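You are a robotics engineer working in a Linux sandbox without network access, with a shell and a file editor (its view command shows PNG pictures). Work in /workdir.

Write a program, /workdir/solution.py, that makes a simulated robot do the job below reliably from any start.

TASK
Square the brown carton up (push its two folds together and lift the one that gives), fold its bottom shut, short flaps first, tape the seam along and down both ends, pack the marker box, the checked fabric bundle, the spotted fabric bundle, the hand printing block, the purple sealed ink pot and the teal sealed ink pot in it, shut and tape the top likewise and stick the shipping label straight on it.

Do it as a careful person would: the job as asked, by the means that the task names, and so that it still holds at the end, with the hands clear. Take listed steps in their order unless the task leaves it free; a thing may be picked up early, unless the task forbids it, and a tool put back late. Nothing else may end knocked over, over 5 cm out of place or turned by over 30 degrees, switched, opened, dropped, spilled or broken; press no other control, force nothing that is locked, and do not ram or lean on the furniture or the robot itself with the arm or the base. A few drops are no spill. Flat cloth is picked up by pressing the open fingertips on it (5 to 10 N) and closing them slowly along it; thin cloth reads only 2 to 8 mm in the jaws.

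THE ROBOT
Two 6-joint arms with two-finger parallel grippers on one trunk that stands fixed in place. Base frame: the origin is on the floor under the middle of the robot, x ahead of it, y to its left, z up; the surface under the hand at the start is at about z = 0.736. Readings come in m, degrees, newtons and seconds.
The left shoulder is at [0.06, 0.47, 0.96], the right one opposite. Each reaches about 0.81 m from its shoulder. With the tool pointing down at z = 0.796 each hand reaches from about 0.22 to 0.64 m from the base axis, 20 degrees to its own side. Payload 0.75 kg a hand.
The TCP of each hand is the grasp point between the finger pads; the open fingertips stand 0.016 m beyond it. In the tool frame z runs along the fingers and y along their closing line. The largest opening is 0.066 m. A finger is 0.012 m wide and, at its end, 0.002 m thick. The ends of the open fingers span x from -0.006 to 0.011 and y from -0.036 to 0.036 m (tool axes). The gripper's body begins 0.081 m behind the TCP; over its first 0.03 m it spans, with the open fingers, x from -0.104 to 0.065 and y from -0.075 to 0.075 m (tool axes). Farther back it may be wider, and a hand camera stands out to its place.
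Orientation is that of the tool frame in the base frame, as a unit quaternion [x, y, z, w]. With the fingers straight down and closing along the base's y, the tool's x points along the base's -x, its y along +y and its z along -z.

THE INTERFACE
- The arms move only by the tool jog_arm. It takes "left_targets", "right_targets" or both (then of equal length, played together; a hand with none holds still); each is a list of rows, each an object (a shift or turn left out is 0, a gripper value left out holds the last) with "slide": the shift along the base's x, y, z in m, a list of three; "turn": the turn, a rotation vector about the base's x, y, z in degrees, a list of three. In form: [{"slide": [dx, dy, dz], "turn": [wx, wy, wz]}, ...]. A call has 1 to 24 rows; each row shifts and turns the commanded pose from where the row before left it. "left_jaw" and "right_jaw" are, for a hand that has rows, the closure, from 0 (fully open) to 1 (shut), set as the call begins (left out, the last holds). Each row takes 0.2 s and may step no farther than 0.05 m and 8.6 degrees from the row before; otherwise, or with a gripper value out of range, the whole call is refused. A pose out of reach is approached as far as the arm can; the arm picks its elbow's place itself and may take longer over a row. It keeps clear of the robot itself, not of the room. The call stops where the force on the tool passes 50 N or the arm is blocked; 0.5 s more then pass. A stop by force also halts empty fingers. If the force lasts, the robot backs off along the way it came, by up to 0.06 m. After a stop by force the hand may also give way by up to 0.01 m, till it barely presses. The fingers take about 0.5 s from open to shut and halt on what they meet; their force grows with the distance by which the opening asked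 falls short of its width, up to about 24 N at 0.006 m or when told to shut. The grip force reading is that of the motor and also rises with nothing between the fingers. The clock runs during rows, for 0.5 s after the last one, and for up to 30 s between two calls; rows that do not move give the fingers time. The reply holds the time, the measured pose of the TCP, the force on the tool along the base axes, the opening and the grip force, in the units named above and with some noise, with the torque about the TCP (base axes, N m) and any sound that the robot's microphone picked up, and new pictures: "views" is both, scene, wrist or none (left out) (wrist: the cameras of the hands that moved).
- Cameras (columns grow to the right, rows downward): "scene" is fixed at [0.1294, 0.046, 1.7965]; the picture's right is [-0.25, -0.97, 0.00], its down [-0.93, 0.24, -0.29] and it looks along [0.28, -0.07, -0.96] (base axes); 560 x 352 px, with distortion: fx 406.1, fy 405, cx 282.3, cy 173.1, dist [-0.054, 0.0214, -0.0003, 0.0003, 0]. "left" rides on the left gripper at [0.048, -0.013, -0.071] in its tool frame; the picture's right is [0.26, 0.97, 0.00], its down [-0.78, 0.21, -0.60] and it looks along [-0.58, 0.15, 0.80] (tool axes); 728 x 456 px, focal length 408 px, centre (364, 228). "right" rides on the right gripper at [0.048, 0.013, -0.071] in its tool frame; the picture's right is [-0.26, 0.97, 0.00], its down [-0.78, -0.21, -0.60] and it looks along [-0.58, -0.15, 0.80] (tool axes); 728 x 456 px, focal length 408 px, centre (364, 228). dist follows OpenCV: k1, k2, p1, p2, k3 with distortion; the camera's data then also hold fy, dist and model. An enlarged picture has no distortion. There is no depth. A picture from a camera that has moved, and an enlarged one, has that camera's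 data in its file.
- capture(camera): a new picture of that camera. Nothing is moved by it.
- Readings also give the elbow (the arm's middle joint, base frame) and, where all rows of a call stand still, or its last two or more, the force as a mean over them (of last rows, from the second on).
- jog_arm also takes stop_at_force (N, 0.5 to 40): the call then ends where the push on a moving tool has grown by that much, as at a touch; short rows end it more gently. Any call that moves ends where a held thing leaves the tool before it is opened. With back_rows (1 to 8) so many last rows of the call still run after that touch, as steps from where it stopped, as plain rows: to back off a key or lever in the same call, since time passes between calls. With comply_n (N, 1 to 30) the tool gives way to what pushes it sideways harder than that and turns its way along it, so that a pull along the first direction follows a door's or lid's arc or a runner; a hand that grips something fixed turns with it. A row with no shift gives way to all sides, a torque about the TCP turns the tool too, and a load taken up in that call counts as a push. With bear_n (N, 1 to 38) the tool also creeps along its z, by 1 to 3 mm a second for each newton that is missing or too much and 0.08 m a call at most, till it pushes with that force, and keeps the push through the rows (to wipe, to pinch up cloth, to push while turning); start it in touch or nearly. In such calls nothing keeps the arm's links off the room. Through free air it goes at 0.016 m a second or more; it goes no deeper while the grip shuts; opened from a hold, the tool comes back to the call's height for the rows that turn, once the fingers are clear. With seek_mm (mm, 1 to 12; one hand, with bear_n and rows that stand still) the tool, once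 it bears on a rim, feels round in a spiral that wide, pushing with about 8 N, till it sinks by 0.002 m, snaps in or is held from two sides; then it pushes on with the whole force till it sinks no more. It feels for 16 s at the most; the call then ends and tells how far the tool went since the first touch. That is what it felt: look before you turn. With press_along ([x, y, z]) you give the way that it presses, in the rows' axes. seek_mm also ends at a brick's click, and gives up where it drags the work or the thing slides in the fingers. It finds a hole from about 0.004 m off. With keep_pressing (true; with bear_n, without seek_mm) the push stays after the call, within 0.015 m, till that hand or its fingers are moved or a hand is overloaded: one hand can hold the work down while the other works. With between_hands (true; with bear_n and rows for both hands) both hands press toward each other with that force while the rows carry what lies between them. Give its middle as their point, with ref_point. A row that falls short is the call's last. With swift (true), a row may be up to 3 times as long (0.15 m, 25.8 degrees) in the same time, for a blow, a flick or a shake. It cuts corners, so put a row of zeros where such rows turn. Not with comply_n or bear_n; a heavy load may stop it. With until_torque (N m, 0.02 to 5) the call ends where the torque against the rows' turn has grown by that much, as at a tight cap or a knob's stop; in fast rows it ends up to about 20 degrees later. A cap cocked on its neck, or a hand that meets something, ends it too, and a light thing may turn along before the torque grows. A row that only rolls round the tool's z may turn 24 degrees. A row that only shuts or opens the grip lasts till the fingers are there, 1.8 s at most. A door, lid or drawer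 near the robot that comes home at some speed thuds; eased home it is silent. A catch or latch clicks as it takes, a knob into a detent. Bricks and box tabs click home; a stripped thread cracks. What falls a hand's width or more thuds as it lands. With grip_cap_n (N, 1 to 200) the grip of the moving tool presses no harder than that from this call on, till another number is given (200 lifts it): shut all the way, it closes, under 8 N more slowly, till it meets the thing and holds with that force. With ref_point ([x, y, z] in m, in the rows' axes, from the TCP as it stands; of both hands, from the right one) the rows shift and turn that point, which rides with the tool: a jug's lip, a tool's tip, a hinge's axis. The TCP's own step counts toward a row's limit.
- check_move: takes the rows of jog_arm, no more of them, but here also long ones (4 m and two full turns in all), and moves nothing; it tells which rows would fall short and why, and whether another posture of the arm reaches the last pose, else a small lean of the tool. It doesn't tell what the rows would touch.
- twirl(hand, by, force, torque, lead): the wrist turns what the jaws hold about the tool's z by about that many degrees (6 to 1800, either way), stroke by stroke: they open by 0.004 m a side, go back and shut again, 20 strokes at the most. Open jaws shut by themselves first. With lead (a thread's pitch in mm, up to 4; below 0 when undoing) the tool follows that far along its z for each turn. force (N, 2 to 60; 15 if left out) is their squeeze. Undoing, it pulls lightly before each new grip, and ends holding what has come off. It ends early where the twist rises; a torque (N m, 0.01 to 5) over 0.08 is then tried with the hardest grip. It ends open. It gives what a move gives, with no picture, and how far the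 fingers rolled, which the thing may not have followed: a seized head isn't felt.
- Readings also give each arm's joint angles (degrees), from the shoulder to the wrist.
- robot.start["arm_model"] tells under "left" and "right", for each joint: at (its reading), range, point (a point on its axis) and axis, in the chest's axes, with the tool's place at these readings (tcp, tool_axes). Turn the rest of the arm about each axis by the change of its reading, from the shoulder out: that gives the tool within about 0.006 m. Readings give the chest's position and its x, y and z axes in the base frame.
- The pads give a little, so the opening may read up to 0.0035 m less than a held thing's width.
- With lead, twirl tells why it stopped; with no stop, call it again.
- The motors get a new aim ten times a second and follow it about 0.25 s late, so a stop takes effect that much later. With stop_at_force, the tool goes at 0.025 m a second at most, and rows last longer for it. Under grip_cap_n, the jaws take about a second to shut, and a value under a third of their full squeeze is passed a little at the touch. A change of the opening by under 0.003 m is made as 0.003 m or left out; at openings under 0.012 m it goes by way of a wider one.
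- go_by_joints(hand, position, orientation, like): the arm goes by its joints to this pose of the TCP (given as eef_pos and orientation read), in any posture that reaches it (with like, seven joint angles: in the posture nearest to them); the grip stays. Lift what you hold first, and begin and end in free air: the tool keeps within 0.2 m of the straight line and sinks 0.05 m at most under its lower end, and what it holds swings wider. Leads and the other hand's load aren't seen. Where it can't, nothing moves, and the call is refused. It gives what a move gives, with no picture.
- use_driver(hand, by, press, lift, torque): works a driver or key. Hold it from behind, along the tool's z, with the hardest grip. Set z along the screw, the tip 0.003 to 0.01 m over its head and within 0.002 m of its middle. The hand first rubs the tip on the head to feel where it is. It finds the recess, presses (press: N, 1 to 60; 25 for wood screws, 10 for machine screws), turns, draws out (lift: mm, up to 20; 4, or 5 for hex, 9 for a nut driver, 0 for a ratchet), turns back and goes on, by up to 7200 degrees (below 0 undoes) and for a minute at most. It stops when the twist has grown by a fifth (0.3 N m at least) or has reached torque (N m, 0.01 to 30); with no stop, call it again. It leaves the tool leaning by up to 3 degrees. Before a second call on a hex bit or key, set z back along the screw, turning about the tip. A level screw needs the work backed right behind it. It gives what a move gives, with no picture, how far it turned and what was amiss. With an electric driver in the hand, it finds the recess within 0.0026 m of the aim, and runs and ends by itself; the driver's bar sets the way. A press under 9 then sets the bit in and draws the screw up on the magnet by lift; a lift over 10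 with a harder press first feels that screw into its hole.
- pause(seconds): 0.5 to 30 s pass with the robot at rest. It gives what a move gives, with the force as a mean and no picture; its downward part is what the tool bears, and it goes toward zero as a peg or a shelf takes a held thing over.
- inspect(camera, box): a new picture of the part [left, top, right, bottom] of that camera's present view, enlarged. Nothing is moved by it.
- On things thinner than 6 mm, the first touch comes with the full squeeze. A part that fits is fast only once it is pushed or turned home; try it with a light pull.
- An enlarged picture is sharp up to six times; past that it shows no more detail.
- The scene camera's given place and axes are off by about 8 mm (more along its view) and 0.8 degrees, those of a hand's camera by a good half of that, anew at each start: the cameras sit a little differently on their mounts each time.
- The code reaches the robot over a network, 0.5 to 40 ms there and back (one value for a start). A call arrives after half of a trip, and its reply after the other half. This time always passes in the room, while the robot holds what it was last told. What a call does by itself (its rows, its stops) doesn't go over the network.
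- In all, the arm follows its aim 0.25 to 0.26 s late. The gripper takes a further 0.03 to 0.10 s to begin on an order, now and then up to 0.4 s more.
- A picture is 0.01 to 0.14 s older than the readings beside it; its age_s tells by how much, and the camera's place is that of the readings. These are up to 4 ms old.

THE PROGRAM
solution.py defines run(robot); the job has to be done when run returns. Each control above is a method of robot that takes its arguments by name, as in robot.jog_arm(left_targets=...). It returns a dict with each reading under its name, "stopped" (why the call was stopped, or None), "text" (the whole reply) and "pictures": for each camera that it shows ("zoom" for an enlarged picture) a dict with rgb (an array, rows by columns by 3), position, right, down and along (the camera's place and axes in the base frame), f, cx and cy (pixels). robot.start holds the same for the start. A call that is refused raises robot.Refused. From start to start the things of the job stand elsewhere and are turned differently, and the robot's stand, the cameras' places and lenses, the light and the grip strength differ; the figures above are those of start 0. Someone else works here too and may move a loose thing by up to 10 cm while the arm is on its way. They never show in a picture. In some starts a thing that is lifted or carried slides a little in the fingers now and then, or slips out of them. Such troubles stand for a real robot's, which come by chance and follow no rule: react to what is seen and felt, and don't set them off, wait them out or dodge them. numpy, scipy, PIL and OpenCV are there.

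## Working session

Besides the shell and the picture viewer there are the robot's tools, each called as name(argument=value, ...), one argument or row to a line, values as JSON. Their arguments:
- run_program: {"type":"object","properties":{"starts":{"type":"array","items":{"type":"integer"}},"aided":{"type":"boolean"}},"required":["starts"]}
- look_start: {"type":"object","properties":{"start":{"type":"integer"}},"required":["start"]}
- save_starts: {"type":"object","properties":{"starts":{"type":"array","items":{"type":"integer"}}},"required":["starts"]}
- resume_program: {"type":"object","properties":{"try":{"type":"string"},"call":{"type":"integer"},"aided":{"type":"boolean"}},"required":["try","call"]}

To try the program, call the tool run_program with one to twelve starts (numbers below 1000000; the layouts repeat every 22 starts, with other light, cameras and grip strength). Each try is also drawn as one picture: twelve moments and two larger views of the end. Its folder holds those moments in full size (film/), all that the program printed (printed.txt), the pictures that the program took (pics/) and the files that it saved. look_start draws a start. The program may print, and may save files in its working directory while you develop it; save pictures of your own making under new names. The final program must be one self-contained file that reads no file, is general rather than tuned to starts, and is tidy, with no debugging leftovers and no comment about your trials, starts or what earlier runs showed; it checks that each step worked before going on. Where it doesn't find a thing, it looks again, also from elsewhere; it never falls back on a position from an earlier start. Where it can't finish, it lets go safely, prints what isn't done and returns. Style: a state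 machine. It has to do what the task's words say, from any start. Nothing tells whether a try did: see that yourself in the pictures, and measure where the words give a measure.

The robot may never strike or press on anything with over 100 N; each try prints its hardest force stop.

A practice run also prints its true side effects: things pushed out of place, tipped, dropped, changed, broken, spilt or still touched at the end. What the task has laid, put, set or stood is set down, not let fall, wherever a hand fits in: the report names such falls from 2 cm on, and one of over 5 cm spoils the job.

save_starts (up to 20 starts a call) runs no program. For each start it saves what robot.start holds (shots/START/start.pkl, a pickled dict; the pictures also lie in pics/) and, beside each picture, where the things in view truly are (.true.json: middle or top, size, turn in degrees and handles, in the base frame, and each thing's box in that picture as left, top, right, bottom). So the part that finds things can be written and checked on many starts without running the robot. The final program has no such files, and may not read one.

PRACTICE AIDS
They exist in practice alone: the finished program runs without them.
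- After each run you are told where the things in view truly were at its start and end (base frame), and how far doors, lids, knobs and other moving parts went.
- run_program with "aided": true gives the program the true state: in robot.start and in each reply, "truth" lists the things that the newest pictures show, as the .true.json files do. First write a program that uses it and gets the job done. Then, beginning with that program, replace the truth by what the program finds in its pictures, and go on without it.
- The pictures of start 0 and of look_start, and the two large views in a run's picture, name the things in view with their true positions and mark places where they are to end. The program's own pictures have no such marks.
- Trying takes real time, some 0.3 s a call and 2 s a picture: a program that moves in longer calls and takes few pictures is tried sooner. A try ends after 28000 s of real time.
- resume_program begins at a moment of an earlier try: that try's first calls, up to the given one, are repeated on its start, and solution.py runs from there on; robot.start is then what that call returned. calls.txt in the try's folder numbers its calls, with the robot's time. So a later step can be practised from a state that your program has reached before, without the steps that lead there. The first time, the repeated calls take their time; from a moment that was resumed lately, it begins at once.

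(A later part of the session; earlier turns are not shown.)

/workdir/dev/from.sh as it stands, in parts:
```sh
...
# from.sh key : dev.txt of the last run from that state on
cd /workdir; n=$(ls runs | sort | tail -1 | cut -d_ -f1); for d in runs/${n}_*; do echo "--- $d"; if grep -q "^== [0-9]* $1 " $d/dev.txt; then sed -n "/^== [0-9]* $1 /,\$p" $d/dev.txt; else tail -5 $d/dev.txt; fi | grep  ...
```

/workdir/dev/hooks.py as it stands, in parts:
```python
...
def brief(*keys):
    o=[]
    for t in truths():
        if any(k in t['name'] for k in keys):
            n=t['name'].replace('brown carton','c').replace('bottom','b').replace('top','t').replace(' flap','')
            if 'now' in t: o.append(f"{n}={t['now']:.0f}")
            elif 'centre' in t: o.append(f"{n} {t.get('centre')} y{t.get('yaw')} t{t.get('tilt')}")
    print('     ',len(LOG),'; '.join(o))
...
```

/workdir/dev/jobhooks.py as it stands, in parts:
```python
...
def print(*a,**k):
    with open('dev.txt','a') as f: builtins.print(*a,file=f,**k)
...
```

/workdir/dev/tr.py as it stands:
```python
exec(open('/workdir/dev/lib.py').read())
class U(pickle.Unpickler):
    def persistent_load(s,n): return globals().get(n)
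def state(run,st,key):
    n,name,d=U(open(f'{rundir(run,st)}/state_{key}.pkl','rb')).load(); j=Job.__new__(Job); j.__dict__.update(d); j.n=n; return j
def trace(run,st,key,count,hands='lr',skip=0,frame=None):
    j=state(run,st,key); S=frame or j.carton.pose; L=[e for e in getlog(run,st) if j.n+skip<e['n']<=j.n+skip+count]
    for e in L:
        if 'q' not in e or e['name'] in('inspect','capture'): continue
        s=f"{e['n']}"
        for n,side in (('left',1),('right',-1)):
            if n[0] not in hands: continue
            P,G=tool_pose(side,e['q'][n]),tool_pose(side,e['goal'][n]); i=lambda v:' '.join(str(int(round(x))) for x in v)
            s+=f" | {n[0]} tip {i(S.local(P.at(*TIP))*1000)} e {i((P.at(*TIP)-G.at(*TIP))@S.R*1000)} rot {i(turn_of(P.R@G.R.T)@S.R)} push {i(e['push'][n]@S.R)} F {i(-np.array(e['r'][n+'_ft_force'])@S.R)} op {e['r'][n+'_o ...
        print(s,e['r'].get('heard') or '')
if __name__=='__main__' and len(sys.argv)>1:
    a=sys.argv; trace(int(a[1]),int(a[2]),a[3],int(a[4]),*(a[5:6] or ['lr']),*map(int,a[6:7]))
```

run_program(
  starts=[0,3,4,6,11,13,17,18],
  aided=true,
)

```text
start 0: the program ran to its end; ended at 161 s after 123 calls; force stops 0; side effects: kit carton left bottom is still touched; kit carton back bottom is still touched; picture: runs/102_start0/film.png
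truly, at the start (base frame, m): brown carton middle [0.433, 0.046, 0.738], turned -90.0 degrees; marker box middle [0.609, 0.271, 0.746], turned -94.0 degrees; brown carton inside top [0.388, 0.047, 0.824], turned -90.0 degrees; checked fabric bundle middle [0.354, 0.337, 0.752], turned -85.0 degrees; spotted fabric bundle middle [0.499, 0.336, 0.752], turned -85.0 degrees; hand printing block middle [0.509, 0.236, 0.757], turned -82.0 degrees; sealed ink pot middle [0.329, 0.237, 0.756], turned -70.0 degrees; sealed ink pot middle [0.419, 0.237, 0.756], turned -70.0 degrees; shipping label middle [0.425, -0.494, 0.811], turned -90.0 degrees; brown carton back bottom flap middle [0.338, -0.123, 0.747], turned to 0.0 degrees (shut 90.0, open 0.0); brown carton front bottom flap middle [0.339, 0.047, 0.738], turned to 0.0 degrees (shut 90.0, open 0.0); brown carton left bottom flap middle [0.343, 0.082, 0.744], turned to 0.0 degrees (shut 90.0, open 0.0); brown carton back wall middle [0.432, -0.123, 0.747], turned to 178.0 degrees (shut 90.0, open 0.0); tissue paper pack middle [0.555, 0.531, 0.751], turned -88.0 degrees; brown carton left wall middle [0.433, 0.082, 0.744], turned to 2.0 degrees (shut 90.0, open 0.0); brown carton back top flap middle [0.526, -0.124, 0.747], turned to 0.0 degrees (shut 90.0, open 0.0)
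truly, at the end (base frame, m): brown carton middle [0.306, -0.029, 0.872], turned -91.0 degrees; marker box middle [0.609, 0.271, 0.746], turned -94.0 degrees; brown carton inside top [0.392, -0.031, 0.918], turned -91.0 degrees; checked fabric bundle middle [0.354, 0.337, 0.752], turned -85.0 degrees; spotted fabric bundle middle [0.499, 0.336, 0.752], turned -85.0 degrees; hand printing block middle [0.509, 0.236, 0.757], turned -82.0 degrees; sealed ink pot middle [0.329, 0.237, 0.756], turned -70.0 degrees; sealed ink pot middle [0.419, 0.237, 0.756], turned -70.0 degrees; shipping label middle [0.425, -0.494, 0.811], turned -90.0 degrees; brown carton left bottom flap middle [0.391, 0.067, 0.963], turned to 8.0 degrees (shut 90.0, open 0.0); brown carton back bottom flap middle [0.474, -0.069, 0.968], turned to -0.7 degrees (shut 90.0, open 0.0); brown carton right bottom flap middle [0.387, -0.171, 0.963], turned to -0.7 degrees (shut 90.0, open 0.0); brown carton left wall middle [0.393, 0.073, 0.873], turned to 77.6 degrees (shut 90.0, open 0.0); brown carton back wall middle [0.475, -0.069, 0.874], turned to 102.4 degrees (shut 90.0, open 0.0); brown carton right wall middle [0.388, -0.171, 0.873], turned to 77.6 degrees (shut 90.0, open 0.0); brown carton front bottom flap middle [0.305, -0.029, 0.966], turned to 0.1 degrees (shut 90.0, open 0.0)
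truly, parts that move: brown carton back bottom flap turns from 90 (shut) to 0 (open) degrees: 0 at the start, -9.8 to 0 on the way, -0.7 at the end; brown carton front bottom flap turns from 90 (shut) to 0 (open) degrees: 0 at the start, 0 to 0.1 on the way, 0.1 at the end; brown carton left bottom flap turns from 90 (shut) to 0 (open) degrees: 0 at the start, 0 to 8 on the way, 8 at the end; brown carton back wall turns from 90 (shut) to 0 (open) degrees: 178 at the start, 74.9 to 178 on the way, 102.4 at the end; brown carton left wall turns from 90 (shut) to 0 (open) degrees: 2 at the start, 2 to 105.1 on the way, 77.6 at the end; brown carton back top flap turns from 90 (shut) to 0 (open) degrees: 0 at the start, -0.6 to 0 on the way, -0.5 at the end; brown carton front top flap turns from 90 (shut) to 0 (open) degrees: 0 at the start, 0 to 0 on the way, 0 at the end; brown carton right wall turns from 90 (shut) to 0 (open) degrees: 2 at the start, 2 to 105.1 on the way, 77.6 at the end

start 3: the program ran to its end; ended at 465 s after 331 calls; force stops 0; side effects: kit carton front top is still touched; picture: runs/102_start3/film.png
truly, at the start (base frame, m): brown carton middle [0.456, 0.062, 0.742], turned -102.0 degrees; marker box middle [0.657, 0.293, 0.751], turned -104.0 degrees; brown carton inside top [0.412, 0.071, 0.829], turned -102.0 degrees; checked fabric bundle middle [0.325, 0.412, 0.757], turned -70.0 degrees; spotted fabric bundle middle [0.51, 0.44, 0.757], turned -100.0 degrees; hand printing block middle [0.497, 0.31, 0.762], turned -96.0 degrees; sealed ink pot middle [0.335, 0.31, 0.761], turned -51.0 degrees; sealed ink pot middle [0.427, 0.311, 0.761], turned -79.0 degrees; shipping label middle [0.462, -0.485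, 0.816], turned -81.0 degrees; brown carton back bottom flap middle [0.33, -0.085, 0.752], turned to 0.0 degrees (shut 90.0, open 0.0); brown carton back wall middle [0.421, -0.104, 0.752], turned to 178.0 degrees (shut 90.0, open 0.0); brown carton front bottom flap middle [0.364, 0.081, 0.742], turned to 0.0 degrees (shut 90.0, open 0.0); brown carton left bottom flap middle [0.375, 0.115, 0.749], turned to 0.0 degrees (shut 90.0, open 0.0); brown carton left wall middle [0.463, 0.097, 0.749], turned to 2.0 degrees (shut 90.0, open 0.0); brown carton back top flap middle [0.513, -0.123, 0.752], turned to 0.0 degrees (shut 90.0, open 0.0); brown carton front top flap middle [0.548, 0.043, 0.742], turned to 0.0 degrees (shut 90.0, open 0.0)
truly, at the end (base frame, m): brown carton middle [0.436, -0.043, 0.916], turned -86.0 degrees; marker box middle [0.657, 0.293, 0.751], turned -104.0 degrees; checked fabric bundle middle [0.325, 0.412, 0.757], turned -70.0 degrees; spotted fabric bundle middle [0.51, 0.44, 0.757], turned -100.0 degrees; hand printing block middle [0.497, 0.31, 0.762], turned -96.0 degrees; sealed ink pot middle [0.335, 0.31, 0.761], turned -51.0 degrees; sealed ink pot middle [0.427, 0.311, 0.761], turned -79.0 degrees; shipping label middle [0.462, -0.485, 0.816], turned -81.0 degrees; brown carton front top flap middle [0.342, -0.049, 0.922], turned to -7.4 degrees (shut 90.0, open 0.0); brown carton right top flap middle [0.354, -0.172, 0.83], turned to 1.0 degrees (shut 90.0, open 0.0); brown carton right wall middle [0.443, -0.167, 0.829], turned to 88.2 degrees (shut 90.0, open 0.0); brown carton front bottom flap middle [0.486, -0.04, 0.873], turned to 90.1 degrees (shut 90.0, open 0.0); brown carton right bottom flap middle [0.487, -0.121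, 0.828], turned to 89.9 degrees (shut 90.0, open 0.0); brown carton back top flap middle [0.342, -0.054, 0.744], turned to 1.0 degrees (shut 90.0, open 0.0); brown carton left top flap middle [0.338, 0.071, 0.83], turned to -1.1 degrees (shut 90.0, open 0.0); brown carton back bottom flap middle [0.486, -0.045, 0.786], turned to 90.2 degrees (shut 90.0, open 0.0)
truly, parts that move: brown carton back bottom flap turns from 90 (shut) to 0 (open) degrees: 0 at the start, -10.4 to 90.3 on the way, 90.2 at the end; brown carton back wall turns from 90 (shut) to 0 (open) degrees: 178 at the start, 73.1 to 178 on the way, 91.7 at the end; brown carton front bottom flap turns from 90 (shut) to 0 (open) degrees: 0 at the start, -4.6 to 90.3 on the way, 90.1 at the end; brown carton left bottom flap turns from 90 (shut) to 0 (open) degrees: 0 at the start, 0 to 91.6 on the way, 89.9 at the end; brown carton left wall turns from 90 (shut) to 0 (open) degrees: 2 at the start, 2 to 106.9 on the way, 88.3 at the end; brown carton back top flap turns from 90 (shut) to 0 (open) degrees: 0 at the start, -0.4 to 1.5 on the way, 1 at the end; brown carton front top flap turns from 90 (shut) to 0 (open) degrees: 0 at the start, -7.4 to 10.7 on the way, -7.4 at the end; brown carton right top flap turns from 90 (shut) to 0 (open) degrees: -0 at the start, -0 to 1 on the way, 1 at the end

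start 4: the program ran to its end; ended at 305 s after 220 calls; force stops 0; side effects: kit carton back bottom is still touched; kit gun is still touched; picture: runs/102_start4/film.png
truly, at the start (base frame, m): brown carton middle [0.362, 0.085, 0.733], turned -79.0 degrees; marker box middle [0.574, 0.275, 0.741], turned -74.0 degrees; brown carton inside top [0.318, 0.076, 0.82], turned -79.0 degrees; checked fabric bundle middle [0.327, 0.349, 0.747], turned -76.0 degrees; spotted fabric bundle middle [0.5, 0.399, 0.747], turned -63.0 degrees; hand printing block middle [0.457, 0.276, 0.753], turned -64.0 degrees; sealed ink pot middle [0.289, 0.257, 0.752], turned -59.0 degrees; sealed ink pot middle [0.383, 0.287, 0.752], turned -81.0 degrees; shipping label middle [0.523, -0.508, 0.807], turned -67.0 degrees; brown carton back wall middle [0.396, -0.082, 0.743], turned to 178.0 degrees (shut 90.0, open 0.0); brown carton back bottom flap middle [0.304, -0.1, 0.743], turned to 0.0 degrees (shut 90.0, open 0.0); brown carton back top flap middle [0.488, -0.063, 0.743], turned to 0.0 degrees (shut 90.0, open 0.0); brown carton front bottom flap middle [0.27, 0.066, 0.733], turned to 0.0 degrees (shut 90.0, open 0.0); brown carton left wall middle [0.355, 0.119, 0.74], turned to 2.0 degrees (shut 90.0, open 0.0); brown carton left bottom flap middle [0.267, 0.101, 0.74], turned to 0.0 degrees (shut 90.0, open 0.0); brown carton front top flap middle [0.454, 0.103, 0.733], turned to 0.0 degrees (shut 90.0, open 0.0)
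truly, at the end (base frame, m): brown carton middle [0.327, -0.165, 0.867], turned -35.0 degrees; marker box middle [0.574, 0.275, 0.741], turned -74.0 degrees; brown carton inside top [0.377, -0.094, 0.911], turned -35.0 degrees; checked fabric bundle middle [0.327, 0.349, 0.747], turned -76.0 degrees; spotted fabric bundle middle [0.5, 0.399, 0.747], turned -63.0 degrees; hand printing block middle [0.457, 0.276, 0.753], turned -64.0 degrees; sealed ink pot middle [0.289, 0.257, 0.752], turned -59.0 degrees; sealed ink pot middle [0.383, 0.287, 0.752], turned -81.0 degrees; shipping label middle [0.523, -0.508, 0.807], turned -67.0 degrees; brown carton back bottom flap middle [0.42, -0.043, 0.955], turned to 29.4 degrees (shut 90.0, open 0.0); red tape gun middle [0.5, -0.144, 1.056], turned -160.0 degrees; brown carton left bottom flap middle [0.314, -0.051, 0.914], turned to 88.8 degrees (shut 90.0, open 0.0); brown carton back wall middle [0.431, -0.026, 0.866], turned to 92.0 degrees (shut 90.0, open 0.0); brown carton left wall middle [0.279, -0.026, 0.867], turned to 88.0 degrees (shut 90.0, open 0.0); brown carton front bottom flap middle [0.346, -0.137, 0.945], turned to 50.5 degrees (shut 90.0, open 0.0); brown carton right bottom flap middle [0.444, -0.14, 0.914], turned to 89.1 degrees (shut 90.0, open 0.0)
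truly, parts that move: brown carton back wall turns from 90 (shut) to 0 (open) degrees: 178 at the start, 76.6 to 178 on the way, 92 at the end; brown carton back bottom flap turns from 90 (shut) to 0 (open) degrees: 0 at the start, -10.6 to 47.4 on the way, 29.4 at the end; brown carton back top flap turns from 90 (shut) to 0 (open) degrees: 0 at the start, -13.3 to 0.2 on the way, -13.3 at the end; brown carton front bottom flap turns from 90 (shut) to 0 (open) degrees: 0 at the start, -3 to 90.3 on the way, 50.5 at the end; brown carton left wall turns from 90 (shut) to 0 (open) degrees: 2 at the start, 2 to 103.4 on the way, 88 at the end; brown carton left bottom flap turns from 90 (shut) to 0 (open) degrees: 0 at the start, 0 to 93.8 on the way, 88.8 at the end; brown carton front top flap turns from 90 (shut) to 0 (open) degrees: 0 at the start, 0 to 0.7 on the way, 0.7 at the end; brown carton left top flap turns from 90 (shut) to 0 (open) degrees: 0 at the start, -1.3 to 0.2 on the way, -1.2 at the end

start 6: the program ran to its end; ended at 584 s after 409 calls; force stops 0; side effects: kit markers is still touched; picture: runs/102_start6/film.png
truly, at the start (base frame, m): brown carton middle [0.458, 0.027, 0.739], turned -95.0 degrees; marker box middle [0.652, 0.235, 0.747], turned -99.0 degrees; brown carton inside top [0.413, 0.031, 0.825], turned -95.0 degrees; checked fabric bundle middle [0.404, 0.323, 0.753], turned -90.0 degrees; spotted fabric bundle middle [0.549, 0.31, 0.753], turned -90.0 degrees; hand printing block middle [0.55, 0.209, 0.758], turned -87.0 degrees; sealed ink pot middle [0.37, 0.226, 0.757], turned -75.0 degrees; sealed ink pot middle [0.46, 0.218, 0.757], turned -75.0 degrees; shipping label middle [0.404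, -0.51, 0.812], turned -95.0 degrees; brown carton back bottom flap middle [0.349, -0.134, 0.748], turned to 0.0 degrees (shut 90.0, open 0.0); brown carton front bottom flap middle [0.364, 0.035, 0.739], turned to 0.0 degrees (shut 90.0, open 0.0); brown carton back wall middle [0.443, -0.142, 0.748], turned to 178.0 degrees (shut 90.0, open 0.0); brown carton left bottom flap middle [0.371, 0.07, 0.745], turned to 0.0 degrees (shut 90.0, open 0.0); brown carton left wall middle [0.461, 0.062, 0.745], turned to 2.0 degrees (shut 90.0, open 0.0); brown carton back top flap middle [0.536, -0.151, 0.748], turned to 0.0 degrees (shut 90.0, open 0.0); brown carton front top flap middle [0.551, 0.019, 0.739], turned to 0.0 degrees (shut 90.0, open 0.0)
truly, at the end (base frame, m): brown carton middle [0.476, -0.001, 0.789], turned -88.0 degrees; marker box middle [0.649, 0.234, 0.747], turned -94.0 degrees; brown carton inside top [0.39, -0.004, 0.745], turned -88.0 degrees; checked fabric bundle middle [0.404, 0.323, 0.753], turned -90.0 degrees; spotted fabric bundle middle [0.549, 0.31, 0.753], turned -90.0 degrees; hand printing block middle [0.55, 0.209, 0.758], turned -87.0 degrees; sealed ink pot middle [0.37, 0.226, 0.757], turned -75.0 degrees; sealed ink pot middle [0.46, 0.218, 0.757], turned -75.0 degrees; shipping label middle [0.404, -0.51, 0.812], turned -95.0 degrees; tissue paper pack middle [0.621, 0.499, 0.752], turned -93.0 degrees; brown carton left wall middle [0.385, 0.114, 0.789], turned to 87.7 degrees (shut 90.0, open 0.0); brown carton left bottom flap middle [0.389, 0.071, 0.742], turned to 89.9 degrees (shut 90.0, open 0.0); brown carton left top flap middle [0.385, 0.115, 0.879], turned to -1.2 degrees (shut 90.0, open 0.0); table sign middle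 [0.945, 0.415, 0.785], turned -81.0 degrees; brown carton front top flap middle [0.477, -0.001, 0.883], turned to -0.9 degrees (shut 90.0, open 0.0); brown carton front bottom flap middle [0.433, -0.002, 0.739], turned to 90.1 degrees (shut 90.0, open 0.0)
truly, parts that move: brown carton back bottom flap turns from 90 (shut) to 0 (open) degrees: 0 at the start, -10.4 to 90.3 on the way, 90.2 at the end; brown carton front bottom flap turns from 90 (shut) to 0 (open) degrees: 0 at the start, -3.9 to 90.3 on the way, 90.1 at the end; brown carton back wall turns from 90 (shut) to 0 (open) degrees: 178 at the start, 75.7 to 178 on the way, 92.3 at the end; brown carton left bottom flap turns from 90 (shut) to 0 (open) degrees: 0 at the start, 0 to 94 on the way, 89.9 at the end; brown carton left wall turns from 90 (shut) to 0 (open) degrees: 2 at the start, 2 to 104.3 on the way, 87.7 at the end; brown carton back top flap turns from 90 (shut) to 0 (open) degrees: 0 at the start, -0.6 to 1 on the way, 1 at the end; brown carton front top flap turns from 90 (shut) to 0 (open) degrees: 0 at the start, -16.3 to 12.1 on the way, -0.9 at the end; brown carton right wall turns from 90 (shut) to 0 (open) degrees: 2 at the start, 2 to 104.3 on the way, 87.7 at the end

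start 11: the program ran to its end; ended at 458 s after 319 calls; force stops 0; side effects: kit carton front top is still touched; picture: runs/102_start11/film.png
truly, at the start (base frame, m): brown carton middle [0.414, 0.019, 0.733], turned -104.0 degrees; marker box middle [0.624, 0.175, 0.742], turned -88.0 degrees; brown carton inside top [0.371, 0.029, 0.82], turned -104.0 degrees; checked fabric bundle middle [0.386, 0.355, 0.748], turned -107.0 degrees; spotted fabric bundle middle [0.548, 0.316, 0.748], turned -99.0 degrees; hand printing block middle [0.506, 0.201, 0.753], turned -91.0 degrees; sealed ink pot middle [0.353, 0.21, 0.752], turned -74.0 degrees; sealed ink pot middle [0.435, 0.206, 0.752], turned -84.0 degrees; shipping label middle [0.339, -0.547, 0.807], turned -104.0 degrees; brown carton back bottom flap middle [0.282, -0.123, 0.743], turned to 0.0 degrees (shut 90.0, open 0.0); brown carton back wall middle [0.373, -0.146, 0.743], turned to 178.0 degrees (shut 90.0, open 0.0); brown carton front bottom flap middle [0.323, 0.041, 0.733], turned to 0.0 degrees (shut 90.0, open 0.0); brown carton back top flap middle [0.464, -0.169, 0.743], turned to 0.0 degrees (shut 90.0, open 0.0); brown carton left bottom flap middle [0.336, 0.075, 0.74], turned to 0.0 degrees (shut 90.0, open 0.0); brown carton left wall middle [0.423, 0.053, 0.74], turned to 2.0 degrees (shut 90.0, open 0.0); brown carton front top flap middle [0.505, -0.004, 0.733], turned to 0.0 degrees (shut 90.0, open 0.0)
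truly, at the end (base frame, m): brown carton middle [0.432, -0.056, 0.907], turned -92.0 degrees; marker box middle [0.624, 0.175, 0.742], turned -88.0 degrees; checked fabric bundle middle [0.386, 0.355, 0.748], turned -107.0 degrees; spotted fabric bundle middle [0.548, 0.316, 0.748], turned -99.0 degrees; hand printing block middle [0.506, 0.201, 0.753], turned -91.0 degrees; sealed ink pot middle [0.353, 0.21, 0.752], turned -74.0 degrees; sealed ink pot middle [0.435, 0.206, 0.752], turned -84.0 degrees; shipping label middle [0.339, -0.547, 0.807], turned -104.0 degrees; brown carton front top flap middle [0.339, -0.053, 0.915], turned to -10.6 degrees (shut 90.0, open 0.0); brown carton right top flap middle [0.338, -0.174, 0.82], turned to 1.2 degrees (shut 90.0, open 0.0); brown carton right wall middle [0.428, -0.178, 0.82], turned to 89.7 degrees (shut 90.0, open 0.0); brown carton front bottom flap middle [0.483, -0.057, 0.864], turned to 90.2 degrees (shut 90.0, open 0.0); brown carton right bottom flap middle [0.476, -0.136, 0.82], turned to 89.9 degrees (shut 90.0, open 0.0); brown carton back top flap middle [0.338, -0.053, 0.734], turned to 1.0 degrees (shut 90.0, open 0.0); brown carton left top flap middle [0.346, 0.069, 0.82], turned to -0.9 degrees (shut 90.0, open 0.0); brown carton back bottom flap middle [0.482, -0.058, 0.777], turned to 90.2 degrees (shut 90.0, open 0.0)
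truly, parts that move: brown carton back bottom flap turns from 90 (shut) to 0 (open) degrees: 0 at the start, -16.4 to 90.3 on the way, 90.2 at the end; brown carton back wall turns from 90 (shut) to 0 (open) degrees: 178 at the start, 71.2 to 178 on the way, 90.3 at the end; brown carton front bottom flap turns from 90 (shut) to 0 (open) degrees: 0 at the start, -2.3 to 90.3 on the way, 90.2 at the end; brown carton back top flap turns from 90 (shut) to 0 (open) degrees: 0 at the start, -0.6 to 1 on the way, 1 at the end; brown carton left bottom flap turns from 90 (shut) to 0 (open) degrees: 0 at the start, 0 to 90 on the way, 89.9 at the end; brown carton left wall turns from 90 (shut) to 0 (open) degrees: 2 at the start, 2 to 108.8 on the way, 89.7 at the end; brown carton front top flap turns from 90 (shut) to 0 (open) degrees: 0 at the start, -10.6 to 4.2 on the way, -10.6 at the end; brown carton right top flap turns from 90 (shut) to 0 (open) degrees: -0 at the start, -0.1 to 1.6 on the way, 1.2 at the end

start 13: the program ran to its end; ended at 461 s after 331 calls; force stops 0; side effects: kit carton front top is still touched; picture: runs/102_start13/film.png
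truly, at the start (base frame, m): brown carton middle [0.461, 0.088, 0.744], turned -82.0 degrees; marker box middle [0.685, 0.385, 0.752], turned -125.0 degrees; brown carton inside top [0.417, 0.082, 0.831], turned -82.0 degrees; checked fabric bundle middle [0.4, 0.452, 0.758], turned -44.0 degrees; spotted fabric bundle middle [0.533, 0.433, 0.758], turned -87.0 degrees; hand printing block middle [0.588, 0.298, 0.764], turned -86.0 degrees; sealed ink pot middle [0.398, 0.33, 0.763], turned -79.0 degrees; sealed ink pot middle [0.473, 0.328, 0.763], turned -64.0 degrees; shipping label middle [0.616, -0.44, 0.817], turned -111.0 degrees; brown carton back bottom flap middle [0.393, -0.094, 0.754], turned to 0.0 degrees (shut 90.0, open 0.0); brown carton front bottom flap middle [0.369, 0.074, 0.744], turned to 0.0 degrees (shut 90.0, open 0.0); brown carton left bottom flap middle [0.367, 0.11, 0.751], turned to 0.0 degrees (shut 90.0, open 0.0); brown carton left wall middle [0.456, 0.123, 0.751], turned to 2.0 degrees (shut 90.0, open 0.0); brown carton back wall middle [0.486, -0.08, 0.754], turned to 178.0 degrees (shut 90.0, open 0.0); brown carton left top flap middle [0.545, 0.136, 0.751], turned to 0.0 degrees (shut 90.0, open 0.0); brown carton front top flap middle [0.554, 0.102, 0.744], turned to 0.0 degrees (shut 90.0, open 0.0)
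truly, at the end (base frame, m): brown carton middle [0.423, -0.049, 0.918], turned -90.0 degrees; marker box middle [0.685, 0.385, 0.752], turned -125.0 degrees; checked fabric bundle middle [0.4, 0.452, 0.758], turned -44.0 degrees; spotted fabric bundle middle [0.533, 0.433, 0.758], turned -87.0 degrees; hand printing block middle [0.588, 0.298, 0.764], turned -86.0 degrees; sealed ink pot middle [0.398, 0.33, 0.763], turned -79.0 degrees; sealed ink pot middle [0.473, 0.328, 0.763], turned -64.0 degrees; shipping label middle [0.616, -0.44, 0.817], turned -111.0 degrees; brown carton front top flap middle [0.33, -0.049, 0.925], turned to -10.1 degrees (shut 90.0, open 0.0); brown carton right top flap middle [0.333, -0.172, 0.831], turned to 0.9 degrees (shut 90.0, open 0.0); brown carton right wall middle [0.423, -0.173, 0.831], turned to 88.3 degrees (shut 90.0, open 0.0); brown carton front bottom flap middle [0.473, -0.048, 0.874], turned to 90.1 degrees (shut 90.0, open 0.0); brown carton right bottom flap middle [0.47, -0.13, 0.83], turned to 89.9 degrees (shut 90.0, open 0.0); brown carton back top flap middle [0.329, -0.054, 0.745], turned to 0.8 degrees (shut 90.0, open 0.0); brown carton left top flap middle [0.333, 0.071, 0.831], turned to -0.7 degrees (shut 90.0, open 0.0); brown carton back bottom flap middle [0.473, -0.053, 0.787], turned to 90.2 degrees (shut 90.0, open 0.0)
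truly, parts that move: brown carton back bottom flap turns from 90 (shut) to 0 (open) degrees: 0 at the start, -12 to 90.3 on the way, 90.2 at the end; brown carton front bottom flap turns from 90 (shut) to 0 (open) degrees: 0 at the start, -2.8 to 90.3 on the way, 90.1 at the end; brown carton left bottom flap turns from 90 (shut) to 0 (open) degrees: 0 at the start, 0 to 90 on the way, 89.9 at the end; brown carton left wall turns from 90 (shut) to 0 (open) degrees: 2 at the start, 2 to 108.6 on the way, 88.3 at the end; brown carton back wall turns from 90 (shut) to 0 (open) degrees: 178 at the start, 71.4 to 178 on the way, 91.7 at the end; brown carton left top flap turns from 90 (shut) to 0 (open) degrees: 0 at the start, -0.9 to 0 on the way, -0.7 at the end; brown carton front top flap turns from 90 (shut) to 0 (open) degrees: 0 at the start, -10.1 to 5.2 on the way, -10.1 at the end; brown carton back top flap turns from 90 (shut) to 0 (open) degrees: 0 at the start, -0.4 to 1.6 on the way, 0.8 at the end

start 17: the program ran to its end; ended at 175 s after 136 calls; force stops 0; side effects: kit carton back is still touched; kit carton left bottom is still touched; kit carton back bottom is still touched; picture: runs/102_start17/film.png
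truly, at the start (base frame, m): brown carton middle [0.421, -0.04, 0.736], turned -84.0 degrees; marker box middle [0.666, 0.229, 0.744], turned -85.0 degrees; brown carton inside top [0.377, -0.045, 0.823], turned -84.0 degrees; checked fabric bundle middle [0.398, 0.3, 0.75], turned -62.0 degrees; spotted fabric bundle middle [0.549, 0.275, 0.75], turned -67.0 degrees; hand printing block middle [0.58, 0.154, 0.756], turned -113.0 degrees; sealed ink pot middle [0.391, 0.181, 0.755], turned -66.0 degrees; sealed ink pot middle [0.472, 0.196, 0.755], turned -102.0 degrees; shipping label middle [0.41, -0.586, 0.809], turned -67.0 degrees; brown carton front bottom flap middle [0.328, -0.051, 0.736], turned to 0.0 degrees (shut 90.0, open 0.0); brown carton left bottom flap middle [0.328, -0.015, 0.743], turned to 0.0 degrees (shut 90.0, open 0.0); brown carton back bottom flap middle [0.347, -0.22, 0.746], turned to 0.0 degrees (shut 90.0, open 0.0); brown carton left wall middle [0.418, -0.005, 0.743], turned to 2.0 degrees (shut 90.0, open 0.0); brown carton back wall middle [0.44, -0.209, 0.746], turned to 178.0 degrees (shut 90.0, open 0.0); brown carton left top flap middle [0.507, 0.004, 0.743], turned to 0.0 degrees (shut 90.0, open 0.0); brown carton front top flap middle [0.515, -0.03, 0.736], turned to 0.0 degrees (shut 90.0, open 0.0)
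truly, at the end (base frame, m): brown carton middle [0.353, -0.266, 0.871], turned -98.0 degrees; marker box middle [0.666, 0.229, 0.744], turned -85.0 degrees; brown carton inside top [0.439, -0.279, 0.915], turned -98.0 degrees; checked fabric bundle middle [0.398, 0.3, 0.75], turned -62.0 degrees; spotted fabric bundle middle [0.549, 0.275, 0.75], turned -67.0 degrees; hand printing block middle [0.58, 0.154, 0.756], turned -113.0 degrees; sealed ink pot middle [0.391, 0.181, 0.755], turned -66.0 degrees; sealed ink pot middle [0.472, 0.196, 0.755], turned -102.0 degrees; shipping label middle [0.41, -0.586, 0.809], turned -67.0 degrees; brown carton back bottom flap middle [0.493, -0.165, 0.964], turned to 0.1 degrees (shut 90.0, open 0.0); brown carton left bottom flap middle [0.44, -0.097, 0.96], turned to 1.9 degrees (shut 90.0, open 0.0); brown carton left wall middle [0.439, -0.096, 0.871], turned to 135.0 degrees (shut 90.0, open 0.0); brown carton back wall middle [0.493, -0.165, 0.871], turned to 45.0 degrees (shut 90.0, open 0.0); brown carton front bottom flap middle [0.353, -0.266, 0.964], turned to 0.0 degrees (shut 90.0, open 0.0); brown carton right bottom flap middle [0.407, -0.336, 0.96], turned to -0.4 degrees (shut 90.0, open 0.0); brown carton left top flap middle [0.439, -0.095, 0.781], turned to -1.3 degrees (shut 90.0, open 0.0)
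truly, parts that move: brown carton front bottom flap turns from 90 (shut) to 0 (open) degrees: 0 at the start, 0 to 0 on the way, 0 at the end; brown carton left bottom flap turns from 90 (shut) to 0 (open) degrees: 0 at the start, 0 to 2.4 on the way, 1.9 at the end; brown carton back bottom flap turns from 90 (shut) to 0 (open) degrees: 0 at the start, -12 to 3.4 on the way, 0.1 at the end; brown carton left wall turns from 90 (shut) to 0 (open) degrees: 2 at the start, 2 to 135 on the way, 135 at the end; brown carton back wall turns from 90 (shut) to 0 (open) degrees: 178 at the start, 45 to 178 on the way, 45 at the end; brown carton left top flap turns from 90 (shut) to 0 (open) degrees: 0 at the start, -2.1 to 0.2 on the way, -1.3 at the end; brown carton front top flap turns from 90 (shut) to 0 (open) degrees: 0 at the start, 0 to 0.1 on the way, 0.1 at the end; brown carton back top flap turns from 90 (shut) to 0 (open) degrees: 0 at the start, -0.6 to 2.4 on the way, 2.4 at the end

start 18: the program ran to its end; ended at 242 s after 172 calls; force stops 0; side effects: kit carton is still touched; picture: runs/102_start18/film.png
truly, at the start (base frame, m): brown carton middle [0.445, 0.008, 0.736], turned -95.0 degrees; marker box middle [0.64, 0.216, 0.744], turned -99.0 degrees; brown carton inside top [0.401, 0.012, 0.822], turned -95.0 degrees; checked fabric bundle middle [0.392, 0.304, 0.75], turned -90.0 degrees; spotted fabric bundle middle [0.536, 0.291, 0.75], turned -90.0 degrees; hand printing block middle [0.537, 0.191, 0.755], turned -87.0 degrees; sealed ink pot middle [0.358, 0.207, 0.754], turned -75.0 degrees; sealed ink pot middle [0.448, 0.199, 0.754], turned -75.0 degrees; shipping label middle [0.39, -0.529, 0.809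], turned -95.0 degrees; brown carton back bottom flap middle [0.336, -0.152, 0.745], turned to 0.0 degrees (shut 90.0, open 0.0); brown carton front bottom flap middle [0.352, 0.017, 0.736], turned to 0.0 degrees (shut 90.0, open 0.0); brown carton left bottom flap middle [0.359, 0.052, 0.742], turned to 0.0 degrees (shut 90.0, open 0.0); brown carton back wall middle [0.429, -0.161, 0.745], turned to 178.0 degrees (shut 90.0, open 0.0); brown carton left wall middle [0.448, 0.043, 0.742], turned to 2.0 degrees (shut 90.0, open 0.0); brown carton back top flap middle [0.523, -0.169, 0.745], turned to 0.0 degrees (shut 90.0, open 0.0); brown carton front top flap middle [0.539, 0.0, 0.736], turned to 0.0 degrees (shut 90.0, open 0.0)
truly, at the end (base frame, m): brown carton middle [0.463, -0.106, 0.87], turned -12.0 degrees; marker box middle [0.64, 0.216, 0.744], turned -99.0 degrees; brown carton inside top [0.481, -0.021, 0.915], turned -12.0 degrees; checked fabric bundle middle [0.392, 0.304, 0.75], turned -90.0 degrees; spotted fabric bundle middle [0.536, 0.291, 0.75], turned -90.0 degrees; hand printing block middle [0.537, 0.191, 0.755], turned -87.0 degrees; sealed ink pot middle [0.358, 0.207, 0.754], turned -75.0 degrees; sealed ink pot middle [0.448, 0.199, 0.754], turned -75.0 degrees; shipping label middle [0.39, -0.529, 0.809], turned -95.0 degrees; brown carton front bottom flap middle [0.464, -0.105, 0.964], turned to 1.4 degrees (shut 90.0, open 0.0); brown carton left bottom flap middle [0.405, -0.005, 0.925], turned to 79.9 degrees (shut 90.0, open 0.0); brown carton left wall middle [0.363, 0.004, 0.87], turned to 89.0 degrees (shut 90.0, open 0.0); brown carton front top flap middle [0.463, -0.106, 0.776], turned to -0.0 degrees (shut 90.0,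 open 0.0); brown carton right bottom flap middle [0.56, -0.037, 0.921], turned to 85.2 degrees (shut 90.0, open 0.0); brown carton back bottom flap middle [0.499, 0.05, 0.962], turned to 19.4 degrees (shut 90.0, open 0.0); brown carton left top flap middle [0.362, 0.004, 0.78], turned to -1.2 degrees (shut 90.0, open 0.0)
truly, parts that move: brown carton back bottom flap turns from 90 (shut) to 0 (open) degrees: 0 at the start, -8.8 to 44.3 on the way, 19.4 at the end; brown carton front bottom flap turns from 90 (shut) to 0 (open) degrees: 0 at the start, -3.6 to 14 on the way, 1.4 at the end; brown carton left bottom flap turns from 90 (shut) to 0 (open) degrees: 0 at the start, 0 to 86.8 on the way, 79.9 at the end; brown carton back wall turns from 90 (shut) to 0 (open) degrees: 178 at the start, 76.9 to 178 on the way, 90.8 at the end; brown carton left wall turns from 90 (shut) to 0 (open) degrees: 2 at the start, 2 to 103.1 on the way, 89 at the end; brown carton back top flap turns from 90 (shut) to 0 (open) degrees: 0 at the start, -0.6 to 0.4 on the way, 0.4 at the end; brown carton front top flap turns from 90 (shut) to 0 (open) degrees: 0 at the start, -0.1 to 0.5 on the way, -0 at the end; brown carton right wall turns from 90 (shut) to 0 (open) degrees: 2 at the start, 2 to 103.1 on the way, 88.4 at the end
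```

```bash
cd /workdir; cat > dev/brief.py <<'E'
import sys,glob,re
# brief.py run from to [starts]
run,a,b=sys.argv[1:4]; sts=sys.argv[4:]
for d in sorted(glob.glob(f'/workdir/runs/{int(run):03d}_start*'),key=lambda d:int(d.split('start')[1])):
    if sts and d.split('start')[1] not in sts: continue
    on=a=='-'; o=''
    for l in open(d+'/dev.txt'):
        l=re.sub(r' +',' ',l.strip()).replace('[ ','[').replace(' ]',']').replace('. ',' ').replace('.]',']').replace('-0 ','0 ').replace('-0]','0]')
        m=re.match(r'== (\d+) (\S+) t=\S+ k=(\S+)',l)
        if m:
            if m[2]==a: on=True
            if m[2]==b: break
            l=f'|{m[1]} {m[2]}'+(f' k{m[3]}' if 'fold' in m[2] or 'carry' in m[2] else '')
        l=re.sub(r'card \S+ table \S+ \d+ seen ','',l); l=re.sub(r' ?[lrfb]b(89|9\d)\b','',l) if 't0' in l else l
        if on and l: o+=' '+l[:170]
    print('##',d.split('_')[-1],o)
E
python3 dev/brief.py 102 square_up carry_over; for s in 0 3 4 6 11 13 17 18; do echo "$s: $(grep ': ' runs/102_start$s/dev.txt | cut -c1-130| tr '\n' ';')"; done
```

```text
## start0  |74 square_up [0.57 -0.006] 2 th 32/None err [-3 -1 0] 0.0 t0 |99 stand_up cc [0.1 -0.3 -0.1] [0.414 -0.012] -5 th 51/51 err [-1 0 -2] 0.0 t90 |115 push_square [0.389 -0.051] 0 th 76/78 err [-1 -3 0] 1.4 t89 lb8 push_square: the carton is not square lb8 end 123
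## start3  |76 square_up 94 NOTE heard: thud [0.585 -0.016] 3 th 33/None err [3 -3 0] 0.1 t0 |97 stand_up cc [0 0.2 0] [0.411 -0.003] -3 th 52/53 err [2 -1 -1] 0.6 t90 |111 push_square [0.391 -0.047] -2 th 82/84 err [1 -1 0] 1.3 t90 lb7 |118 fold_left k1.10 f5 th 84 lb11 e [0 0 -2] f15 th 84 lb18 e [-1 3 -3] f30 th 84 lb35 e [1 2 -6] f45 th 86 lb52 e [1 3 -8] [0.388 -0.049] -2 th 86/87 err [1 0 0] 1.0 t90 lb81 fb-5 |138 fold_right k1.19
## start4  |73 square_up [0.577 0.006] 0 th 31/None err [-4 1 -2] 0.1 t0 |98 stand_up cc [-0.2 -1 0.1] [0.412 0.009] -4 th 46/47 err [-2 0 -2] 0.5 t90 |112 push_square [0.387 -0.042] -3 th 86/87 err [-2 0 -2] 0.6 t90 lb5 |118 fold_left k1.10 f5 th 84 lb9 e [-2 -1 2] f15 th 84 lb13 e [3 3 1] f30 th 84 lb27 e [3 6 -3] f45 th 84 lb43 e [2 6 -3] [0.385 -0.042] -4 th 87/87 err [-2 0 -2] 0.0 t90 lb79 |136 fold_right k0.97
## start6  |75 square_up [0.575 -0.027] 2 th 33/None err [-7 1 -4] 0.4 t0 |100 stand_up cc [0.5 -0.1 -0.2] [0.413 -0.03] -4 th 49/49 err [-4 2 -3] -0.0 t90 |114 push_square [0.389 -0.079] -4 th 85/86 err [-4 2 -3] 0.5 t90 lb4 |123 fold_left k1.10 f5 th 86 lb9 e [1 1 0] f15 th 85 lb14 e [4 6 0] f30 th 85 lb30 e [4 6 -2] f45 th 86 lb50 e [4 4 -5] [0.388 -0.082] -3 th 87/88 err [-3 1 -4] -0.3 t89 lb84 fb-4 |143 fold_right k1.04
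## start11  |74 square_up 94 NOTE heard: thud [0.581 -0.123] 2 th 35/None err [2 3 2] 1.4 t0 |97 stand_up cc [0 0.5 0.1] [0.407 -0.08] -4 th 59/60 err [3 5 -1] 1.6 t91 |111 push_square [0.39 -0.12] -2 th 83/86 err [4 4 0] 2.2 t90 lb6 |117 fold_left k1.10 f5 th 86 lb13 e [1 2 1] f15 th 86 lb22 e [2 1 1] f30 th 87 lb43 e [-1 0 -3] f45 th 87 lb60 e [-1 1 -7] [0.389 -0.117] -4 th 88/88 err [5 4 1] 0.5 t90 lb82 |135 fold_right k0.78
## start13  |76 square_up 96 NOTE heard: thud [0.584 -0.064] -4 th 38/None err [0 2 0] 1.4 t0 |99 stand_up cc [0.3 -0.3 -0.2] [0.438 -0.003] -3 th 55/55 err [4 1 -1] 1.3 t90 |115 push_square [0.42 -0.046] -3 th 87/88 err [4 3 1] 1.2 t89 lb3 |124 fold_left k1.10 f5 th 85 lb8 e [-1 -2 2] f15 th 85 lb13 e [1 3 0] f30 th 85 lb27 e [4 4 -2] f45 th 85 lb44 e [3 4 -3] [0.416 -0.047] -3 th 88/87 err [1 1 3] 1.0 t87 bb-3 lb78 |142 fold_right k0.97
## start17  |76 square_up [0.575 -0.076] 2 th 32/None err [0 -2 -2] 0.1 t0 |99 stand_up cc [0 -0.3 0.1] [0.418 -0.087] -6 th 50/47 err [4 0 -13] -1.6 t95 bb3 |113 push_square [0.393 -0.138] -4 th 82/82 err [3 -1 -12] -1.9 t93 bb3 |119 fold_left k1.10 f5 th 89 e [3 4 0] f15 th 117 e [-5 -2 -4] f30 th 135 e [-15 -9 -8] f45 th 135 e [-9 -3 -5] fold_left: the left hand does not hold the flap end 136
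## start18  |74 square_up [0.577 -0.044] 1 th 31/None err [0 2 -1] -0.1 t0 |97 stand_up cc [0 0.4 0.2] [0.415 -0.043] -3 th 46/46 err [1 1 -1] 1.8 t90 |112 push_square [0.388 -0.098] -3 th 86/87 err [2 -1 -1] 1.2 t90 lb4 |121 fold_left k1.10 f5 th 88 lb10 e [-1 -1 2] f15 th 88 lb15 e [5 3 1] f30 th 87 lb32 e [4 3 -3] f45 th 87 lb48 e [4 3 -5] [0.387 -0.099] -3 th 87/87 err [1 0 -1] 0.2 t90 lb77 |138 fold_right k0.89
0: push_square: the carton is not square;
3: 94 NOTE heard: thud;stand_up: the right hand does not hold the flap;
4: 219 STOPPED stopped in row 1 (left hand): the held thing left the tool; the commanded pose is now the measured o;tape_seam: stopped in row 1 (left hand): the held thing left the tool; the commanded pose is now the measured one;
6: take_good: the marker box is not in the hand;take_good: the marker box is not in the hand;take_good: the marker box is not in the hand;take_good: the marker box is not in the hand;
11: 94 NOTE heard: thud;stand_up: the right hand does not hold the flap;
13: 96 NOTE heard: thud;stand_up: the right hand does not hold the flap;
17: fold_left: the left hand does not hold the flap;
18: fold_back: the carton is not as it should be;
```

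```bash
cd /workdir && python3 dev/brief.py 102 carry_over x 3 4 6 11 13 18; for s in 3 11 6; do python3 dev/tr.py 102 $s stand_up1 9 r | tail -3; done
```

```text
## start3  |149 carry_over k1.55 [0.389 -0.046] -3 th 90/89 err [1 -1 0] 0.3 t90 lb91 bb42 rb87 [0.413 -0.049] 49 th 90/89 err [0 0 -1] -0.6 t90 lb89 bb42 rb88 |159 fold_front k1.55 |167 fold_back k1.04 [0.409 -0.056] 51 th 90/88 err [0 -2 1] -0.4 t90 bb21 [0.408 -0.056] 50 th 90/88 err [0 1 1] -1.1 t90 ft11 |183 take_gun tape g scene [1 1] 0 hand [-5 0] 0 sh 0.67 |198 tape_near_end slip [1.5779 0.0009 0.0009] gun err [1 3 -1] 89 rips 2 snaps 0 calls 8 [5 -122 -4] |215 tape_seam rips 7 snaps 0 calls 19 [1 13 18] rips 4 snaps 0 calls 12 [2 111 13] |258 tape_far_end rips 2 snaps 0 calls 7 [-1 146 -42] |270 put_gun_back |285 check_tape [0.414 -0.053] 51 th 90/None err [3 -3 0] 0.4 t90 contrast [0.52 0.5 0.49 0.46 0.45 0.43 0.4 0.37 0.35 0.31 0.28 0.25] |286 turn_straight cc [-1.8 -0.1 -0.3] [0.382 -0.051] 14 th 90/None err [0 -1 0] -1.1 t90 |302 lay_over cc [1.3 0.4 -0.4] [0.482 -0.043] 4 th 90/None err [0 0 0] 0.0 t180 |323 stand_up1 cc [-2.3 -0.4 -0.7] stand_up: the right hand does not hold the flap ft-7 end 331
## start4  |147 carry_over k1.14 [0.384 -0.035] -5 th 90/88 err [-3 -1 -2] 0.3 t90 lb88 bb45 rb89 [0.41 -0.049] 49 th 90/88 err [-2 -1 -2] -0.6 t90 lb88 bb43 rb89 |157 fold_front k1.14 |165 fold_back k0.81 [0.418 -0.051] 53 th 90/88 err [-3 -2 -2] -1.1 t90 bb21 [0.4 -0.079] 54 th 90/88 err [-2 1 0] -0.6 t90 bb47 lb89 fb53 rb89 |181 take_gun tape g scene [4 -1] 0 hand [3 -1] 1 sh 0.79 |193 tape_near_end slip [0.2814 -0.0138 -0.0008] gun err [13 3 0] 88 rips 0 snaps 0 calls 7 [0 -127 -6] bb47 lb89 fb53 rb89 |209 tape_seam 219 STOPPED stopped in row 1 (left hand): the held thing left the tool; the commanded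 pose is now the measured o tape_seam: stopped in row 1 (left hand): the held thing left the tool; the commanded pose is now the measured one bb29 lb89 fb50 rb89 end 220
## start6  |154 carry_over k1.18 [0.39 -0.076] -3 th 90/88 err [-5 0 -5] 0.4 t90 lb93 bb47 rb91 [0.414 -0.051] 50 th 90/88 err [-2 1 -7] 0.6 t90 bb45 rb89 |164 fold_front k1.18 |172 fold_back k1.04 [0.413 -0.057] 52 th 90/88 err [-2 0 -3] -0.4 t90 bb22 [0.405 -0.064] 52 th 90/88 err [-5 2 -2] -0.3 t89 |188 take_gun tape g scene [3 -1] 0 hand [2 -4] -1 sh 0.65 |203 tape_near_end slip [-1.513 -0.0028 -0.0008] gun err [-5 4 -1] 83 rips 2 snaps 0 calls 7 [-1 -135 -9] |218 tape_seam rips 7 snaps 0 calls 17 [-2 17 12] rips 5 snaps 0 calls 12 [-2 128 6] |260 tape_far_end rips 1 snaps 0 calls 7 [-1 131 -40] |272 put_gun_back |287 check_tape [0.404 -0.05] 53 th 90/None err [-3 1 -3] -0.1 t90 contrast [0.4 0.36 0.32 0.29 0.24 0.19 0.15 0.12 0.12 0.12 0.17 0.2] |288 turn_straight cc [-0.5 0.6 0] [0.382 -0.051] 13 th 90/88 err [-4 0 -3] -0.8 t90 |304 lay_over cc [0.3 0.1 0.1] [0.477 -0.049] 0 th 90/None err [-7 2 -3] 0.1 t180 |325 stand_up1 cc [-0.5 0.7 -0.1] [0.385 -0.004] 3 th 90/88 err [-4 2 -2] 1.1 t90 |339 let_go |342 take_good [0.385 -0.004] 3 th 90/None err [-4 1 -1] 0.5 t90 marker scene [-1 -7] -2 hand [-7 -9] 0 sh 0.60 take_good: the marker box is not in the hand |351 leave_good |358 take_good1 [0.385 -0.004] 2 th 90/None err [-4 1 -1] 0.5 t90 marker scene [-1 -8] 0 hand [-8 -8] 3 sh 0.61 take_good: the marker box is not in the hand |370 leave_good1 |377 take_good2 [0.385 -0.004] 3 th 90/None err [-4 1 -1] 0.5 t90 marker scene [-1 -7] -1 hand [-8 -8] 2 sh 0.60 take_good: the marker box is not in the hand |389 leave_good2 |396 take_good3 [0.385 -0.004] 3 th 90/None err [-4 1 -1] 0.5 t90 marker scene [-1 -7]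 -1 hand [-7 -8] 2 sh 0.61 take_good: the marker box is not in the hand end 409
## start11  |146 carry_over k0.92 [0.394 -0.112] -3 th 90/89 err [1 4 -2] 1.4 t88 bb41 lb89 rb88 [0.414 -0.055] 50 th 90/89 err [3 6 -4] 0.8 t90 bb44 lb89 rb88 |156 fold_front k0.92 |164 fold_back k1.24 [0.415 -0.059] 51 th 90/90 err [1 4 1] 0.4 t90 bb22 [0.409 -0.064] 52 th 90/90 err [0 5 2] 0.9 t90 |180 take_gun tape g scene [-8 -9] 1 hand [-13 -15] -7 sh 0.66 |193 tape_near_end slip [-2.2953 -0.0076 -0.0006] gun err [5 7 7] 81 rips 2 snaps 0 calls 7 [1 -134 -8] |208 tape_seam rips 7 snaps 0 calls 14 [0 13 14] rips 5 snaps 0 calls 12 [4 115 12] |247 tape_far_end rips 0 snaps 0 calls 8 [2 136 -36] |260 put_gun_back |273 check_tape [0.413 -0.052] 52 th 90/None err [2 5 1] 1.4 t90 contrast [0.44 0.42 0.4 0.37 0.36 0.32 0.29 0.24 0.2 0.16 0.12 0.1] |274 turn_straight cc [-0.4 -1.1 -0.2] [0.383 -0.053] 14 th 90/90 err [0 3 1] 1.4 t90 |290 lay_over cc [0 -0.2 0] [0.481 -0.053] -1 th 90/None err [-1 7 1] 0.1 t180 |311 stand_up1 cc [-1.2 -0.2 0.4] stand_up: the right hand does not hold the flap ft-11 end 319
## start13  |153 carry_over k1.05 [0.418 -0.043] -2 th 90/89 err [1 1 4] 0.7 t88 lb88 bb42 rb88 [0.449 -0.083] 44 th 90/89 err [5 2 -1] 0.8 t90 lb88 bb42 rb88 |163 fold_front k1.05 |171 fold_back k1.00 [0.459 -0.086] 50 th 90/88 err [5 1 -1] -0.0 t90 bb22 [0.446 -0.098] 51 th 90/88 err [6 2 2] 0.1 t89 |187 take_gun tape g scene [-8 -3] 1 hand [-18 0] 6 sh 0.52 |201 tape_near_end slip [1.1535 -0.0054 0.0001] gun err [0 2 9] 88 rips 2 snaps 0 calls 8 [2 -125 -7] |218 tape_seam rips 7 snaps 0 calls 14 [-1 13 15] rips 5 snaps 0 calls 15 [-1 117 11] |260 tape_far_end rips 1 snaps 0 calls 6 [0 125 -41] |271 put_gun_back |286 check_tape [0.457 -0.067] 64 th 90/None err [6 2 0] 0.1 t90 contrast [0.28 0.22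 0.16 0.12 0.12 0.14 0.18 0.24 0.29 0.31 0.34 0.35] |287 turn_straight cc [0.4 0 -0.2] [0.414 -0.053] 10 th 90/None err [2 -1 4] 0.2 t88 |303 lay_over cc [0.1 -0.3 0] [0.47 -0.05] 1 th 90/None err [1 2 -1] 0.7 t180 |323 stand_up1 cc [0.2 0.6 0.1] stand_up: the right hand does not hold the flap ft-10 end 331
## start18  |149 carry_over k0.89 [0.385 -0.093] -5 th 90/88 err [0 0 -1] 0.1 t90 lb87 bb44 rb89 [0.41 -0.046] 49 th 90/88 err [2 2 -1] -0.9 t90 lb85 bb42 rb89 |159 fold_front k0.89 |167 fold_back k0.55 [0.483 -0.021] 78 th 90/89 err [1 0 -1] -0.3 t90 lb80 rb85 bb19 fold_back: the carton is not as it should be lb80 rb85 bb19 end 172
327 | r tip 105 -66 188 e 2 1 2 rot 0 0 0 push 0 0 0 F -4 -2 0 op 55.5 
329 | r tip 82 -41 144 e 1 -1 1 rot 0 0 0 push 0 0 0 F -2 7 -4 op 55.5 
330 | r tip 89 -37 142 e 8 3 -2 rot 1 -2 0 push 0 0 0 F -6 5 -6 op 12.2 
315 | r tip 104 -68 187 e 0 0 1 rot 0 0 0 push 0 0 0 F -4 -2 0 op 55.5 
317 | r tip 79 -42 145 e -2 -2 1 rot 0 0 0 push 0 0 0 F -4 7 -4 op 55.5 
318 | r tip 90 -37 142 e 9 3 -2 rot 1 -2 0 push 0 0 0 F -9 5 -5 op 10.9 
332 | r tip 97 -34 137 e 17 6 -6 rot 1 -3 0 push 0 0 0 F -13 4 -2 op 4.4 
333 | r tip 103 -41 147 e 2 -1 0 rot 0 0 1 push 0 0 0 F -5 -1 3 op 2.6 
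334 | r tip 161 -51 87 e -3 -1 2 rot 0 0 0 push 0 0 0 F 8 -3 0 op 2.4 
```

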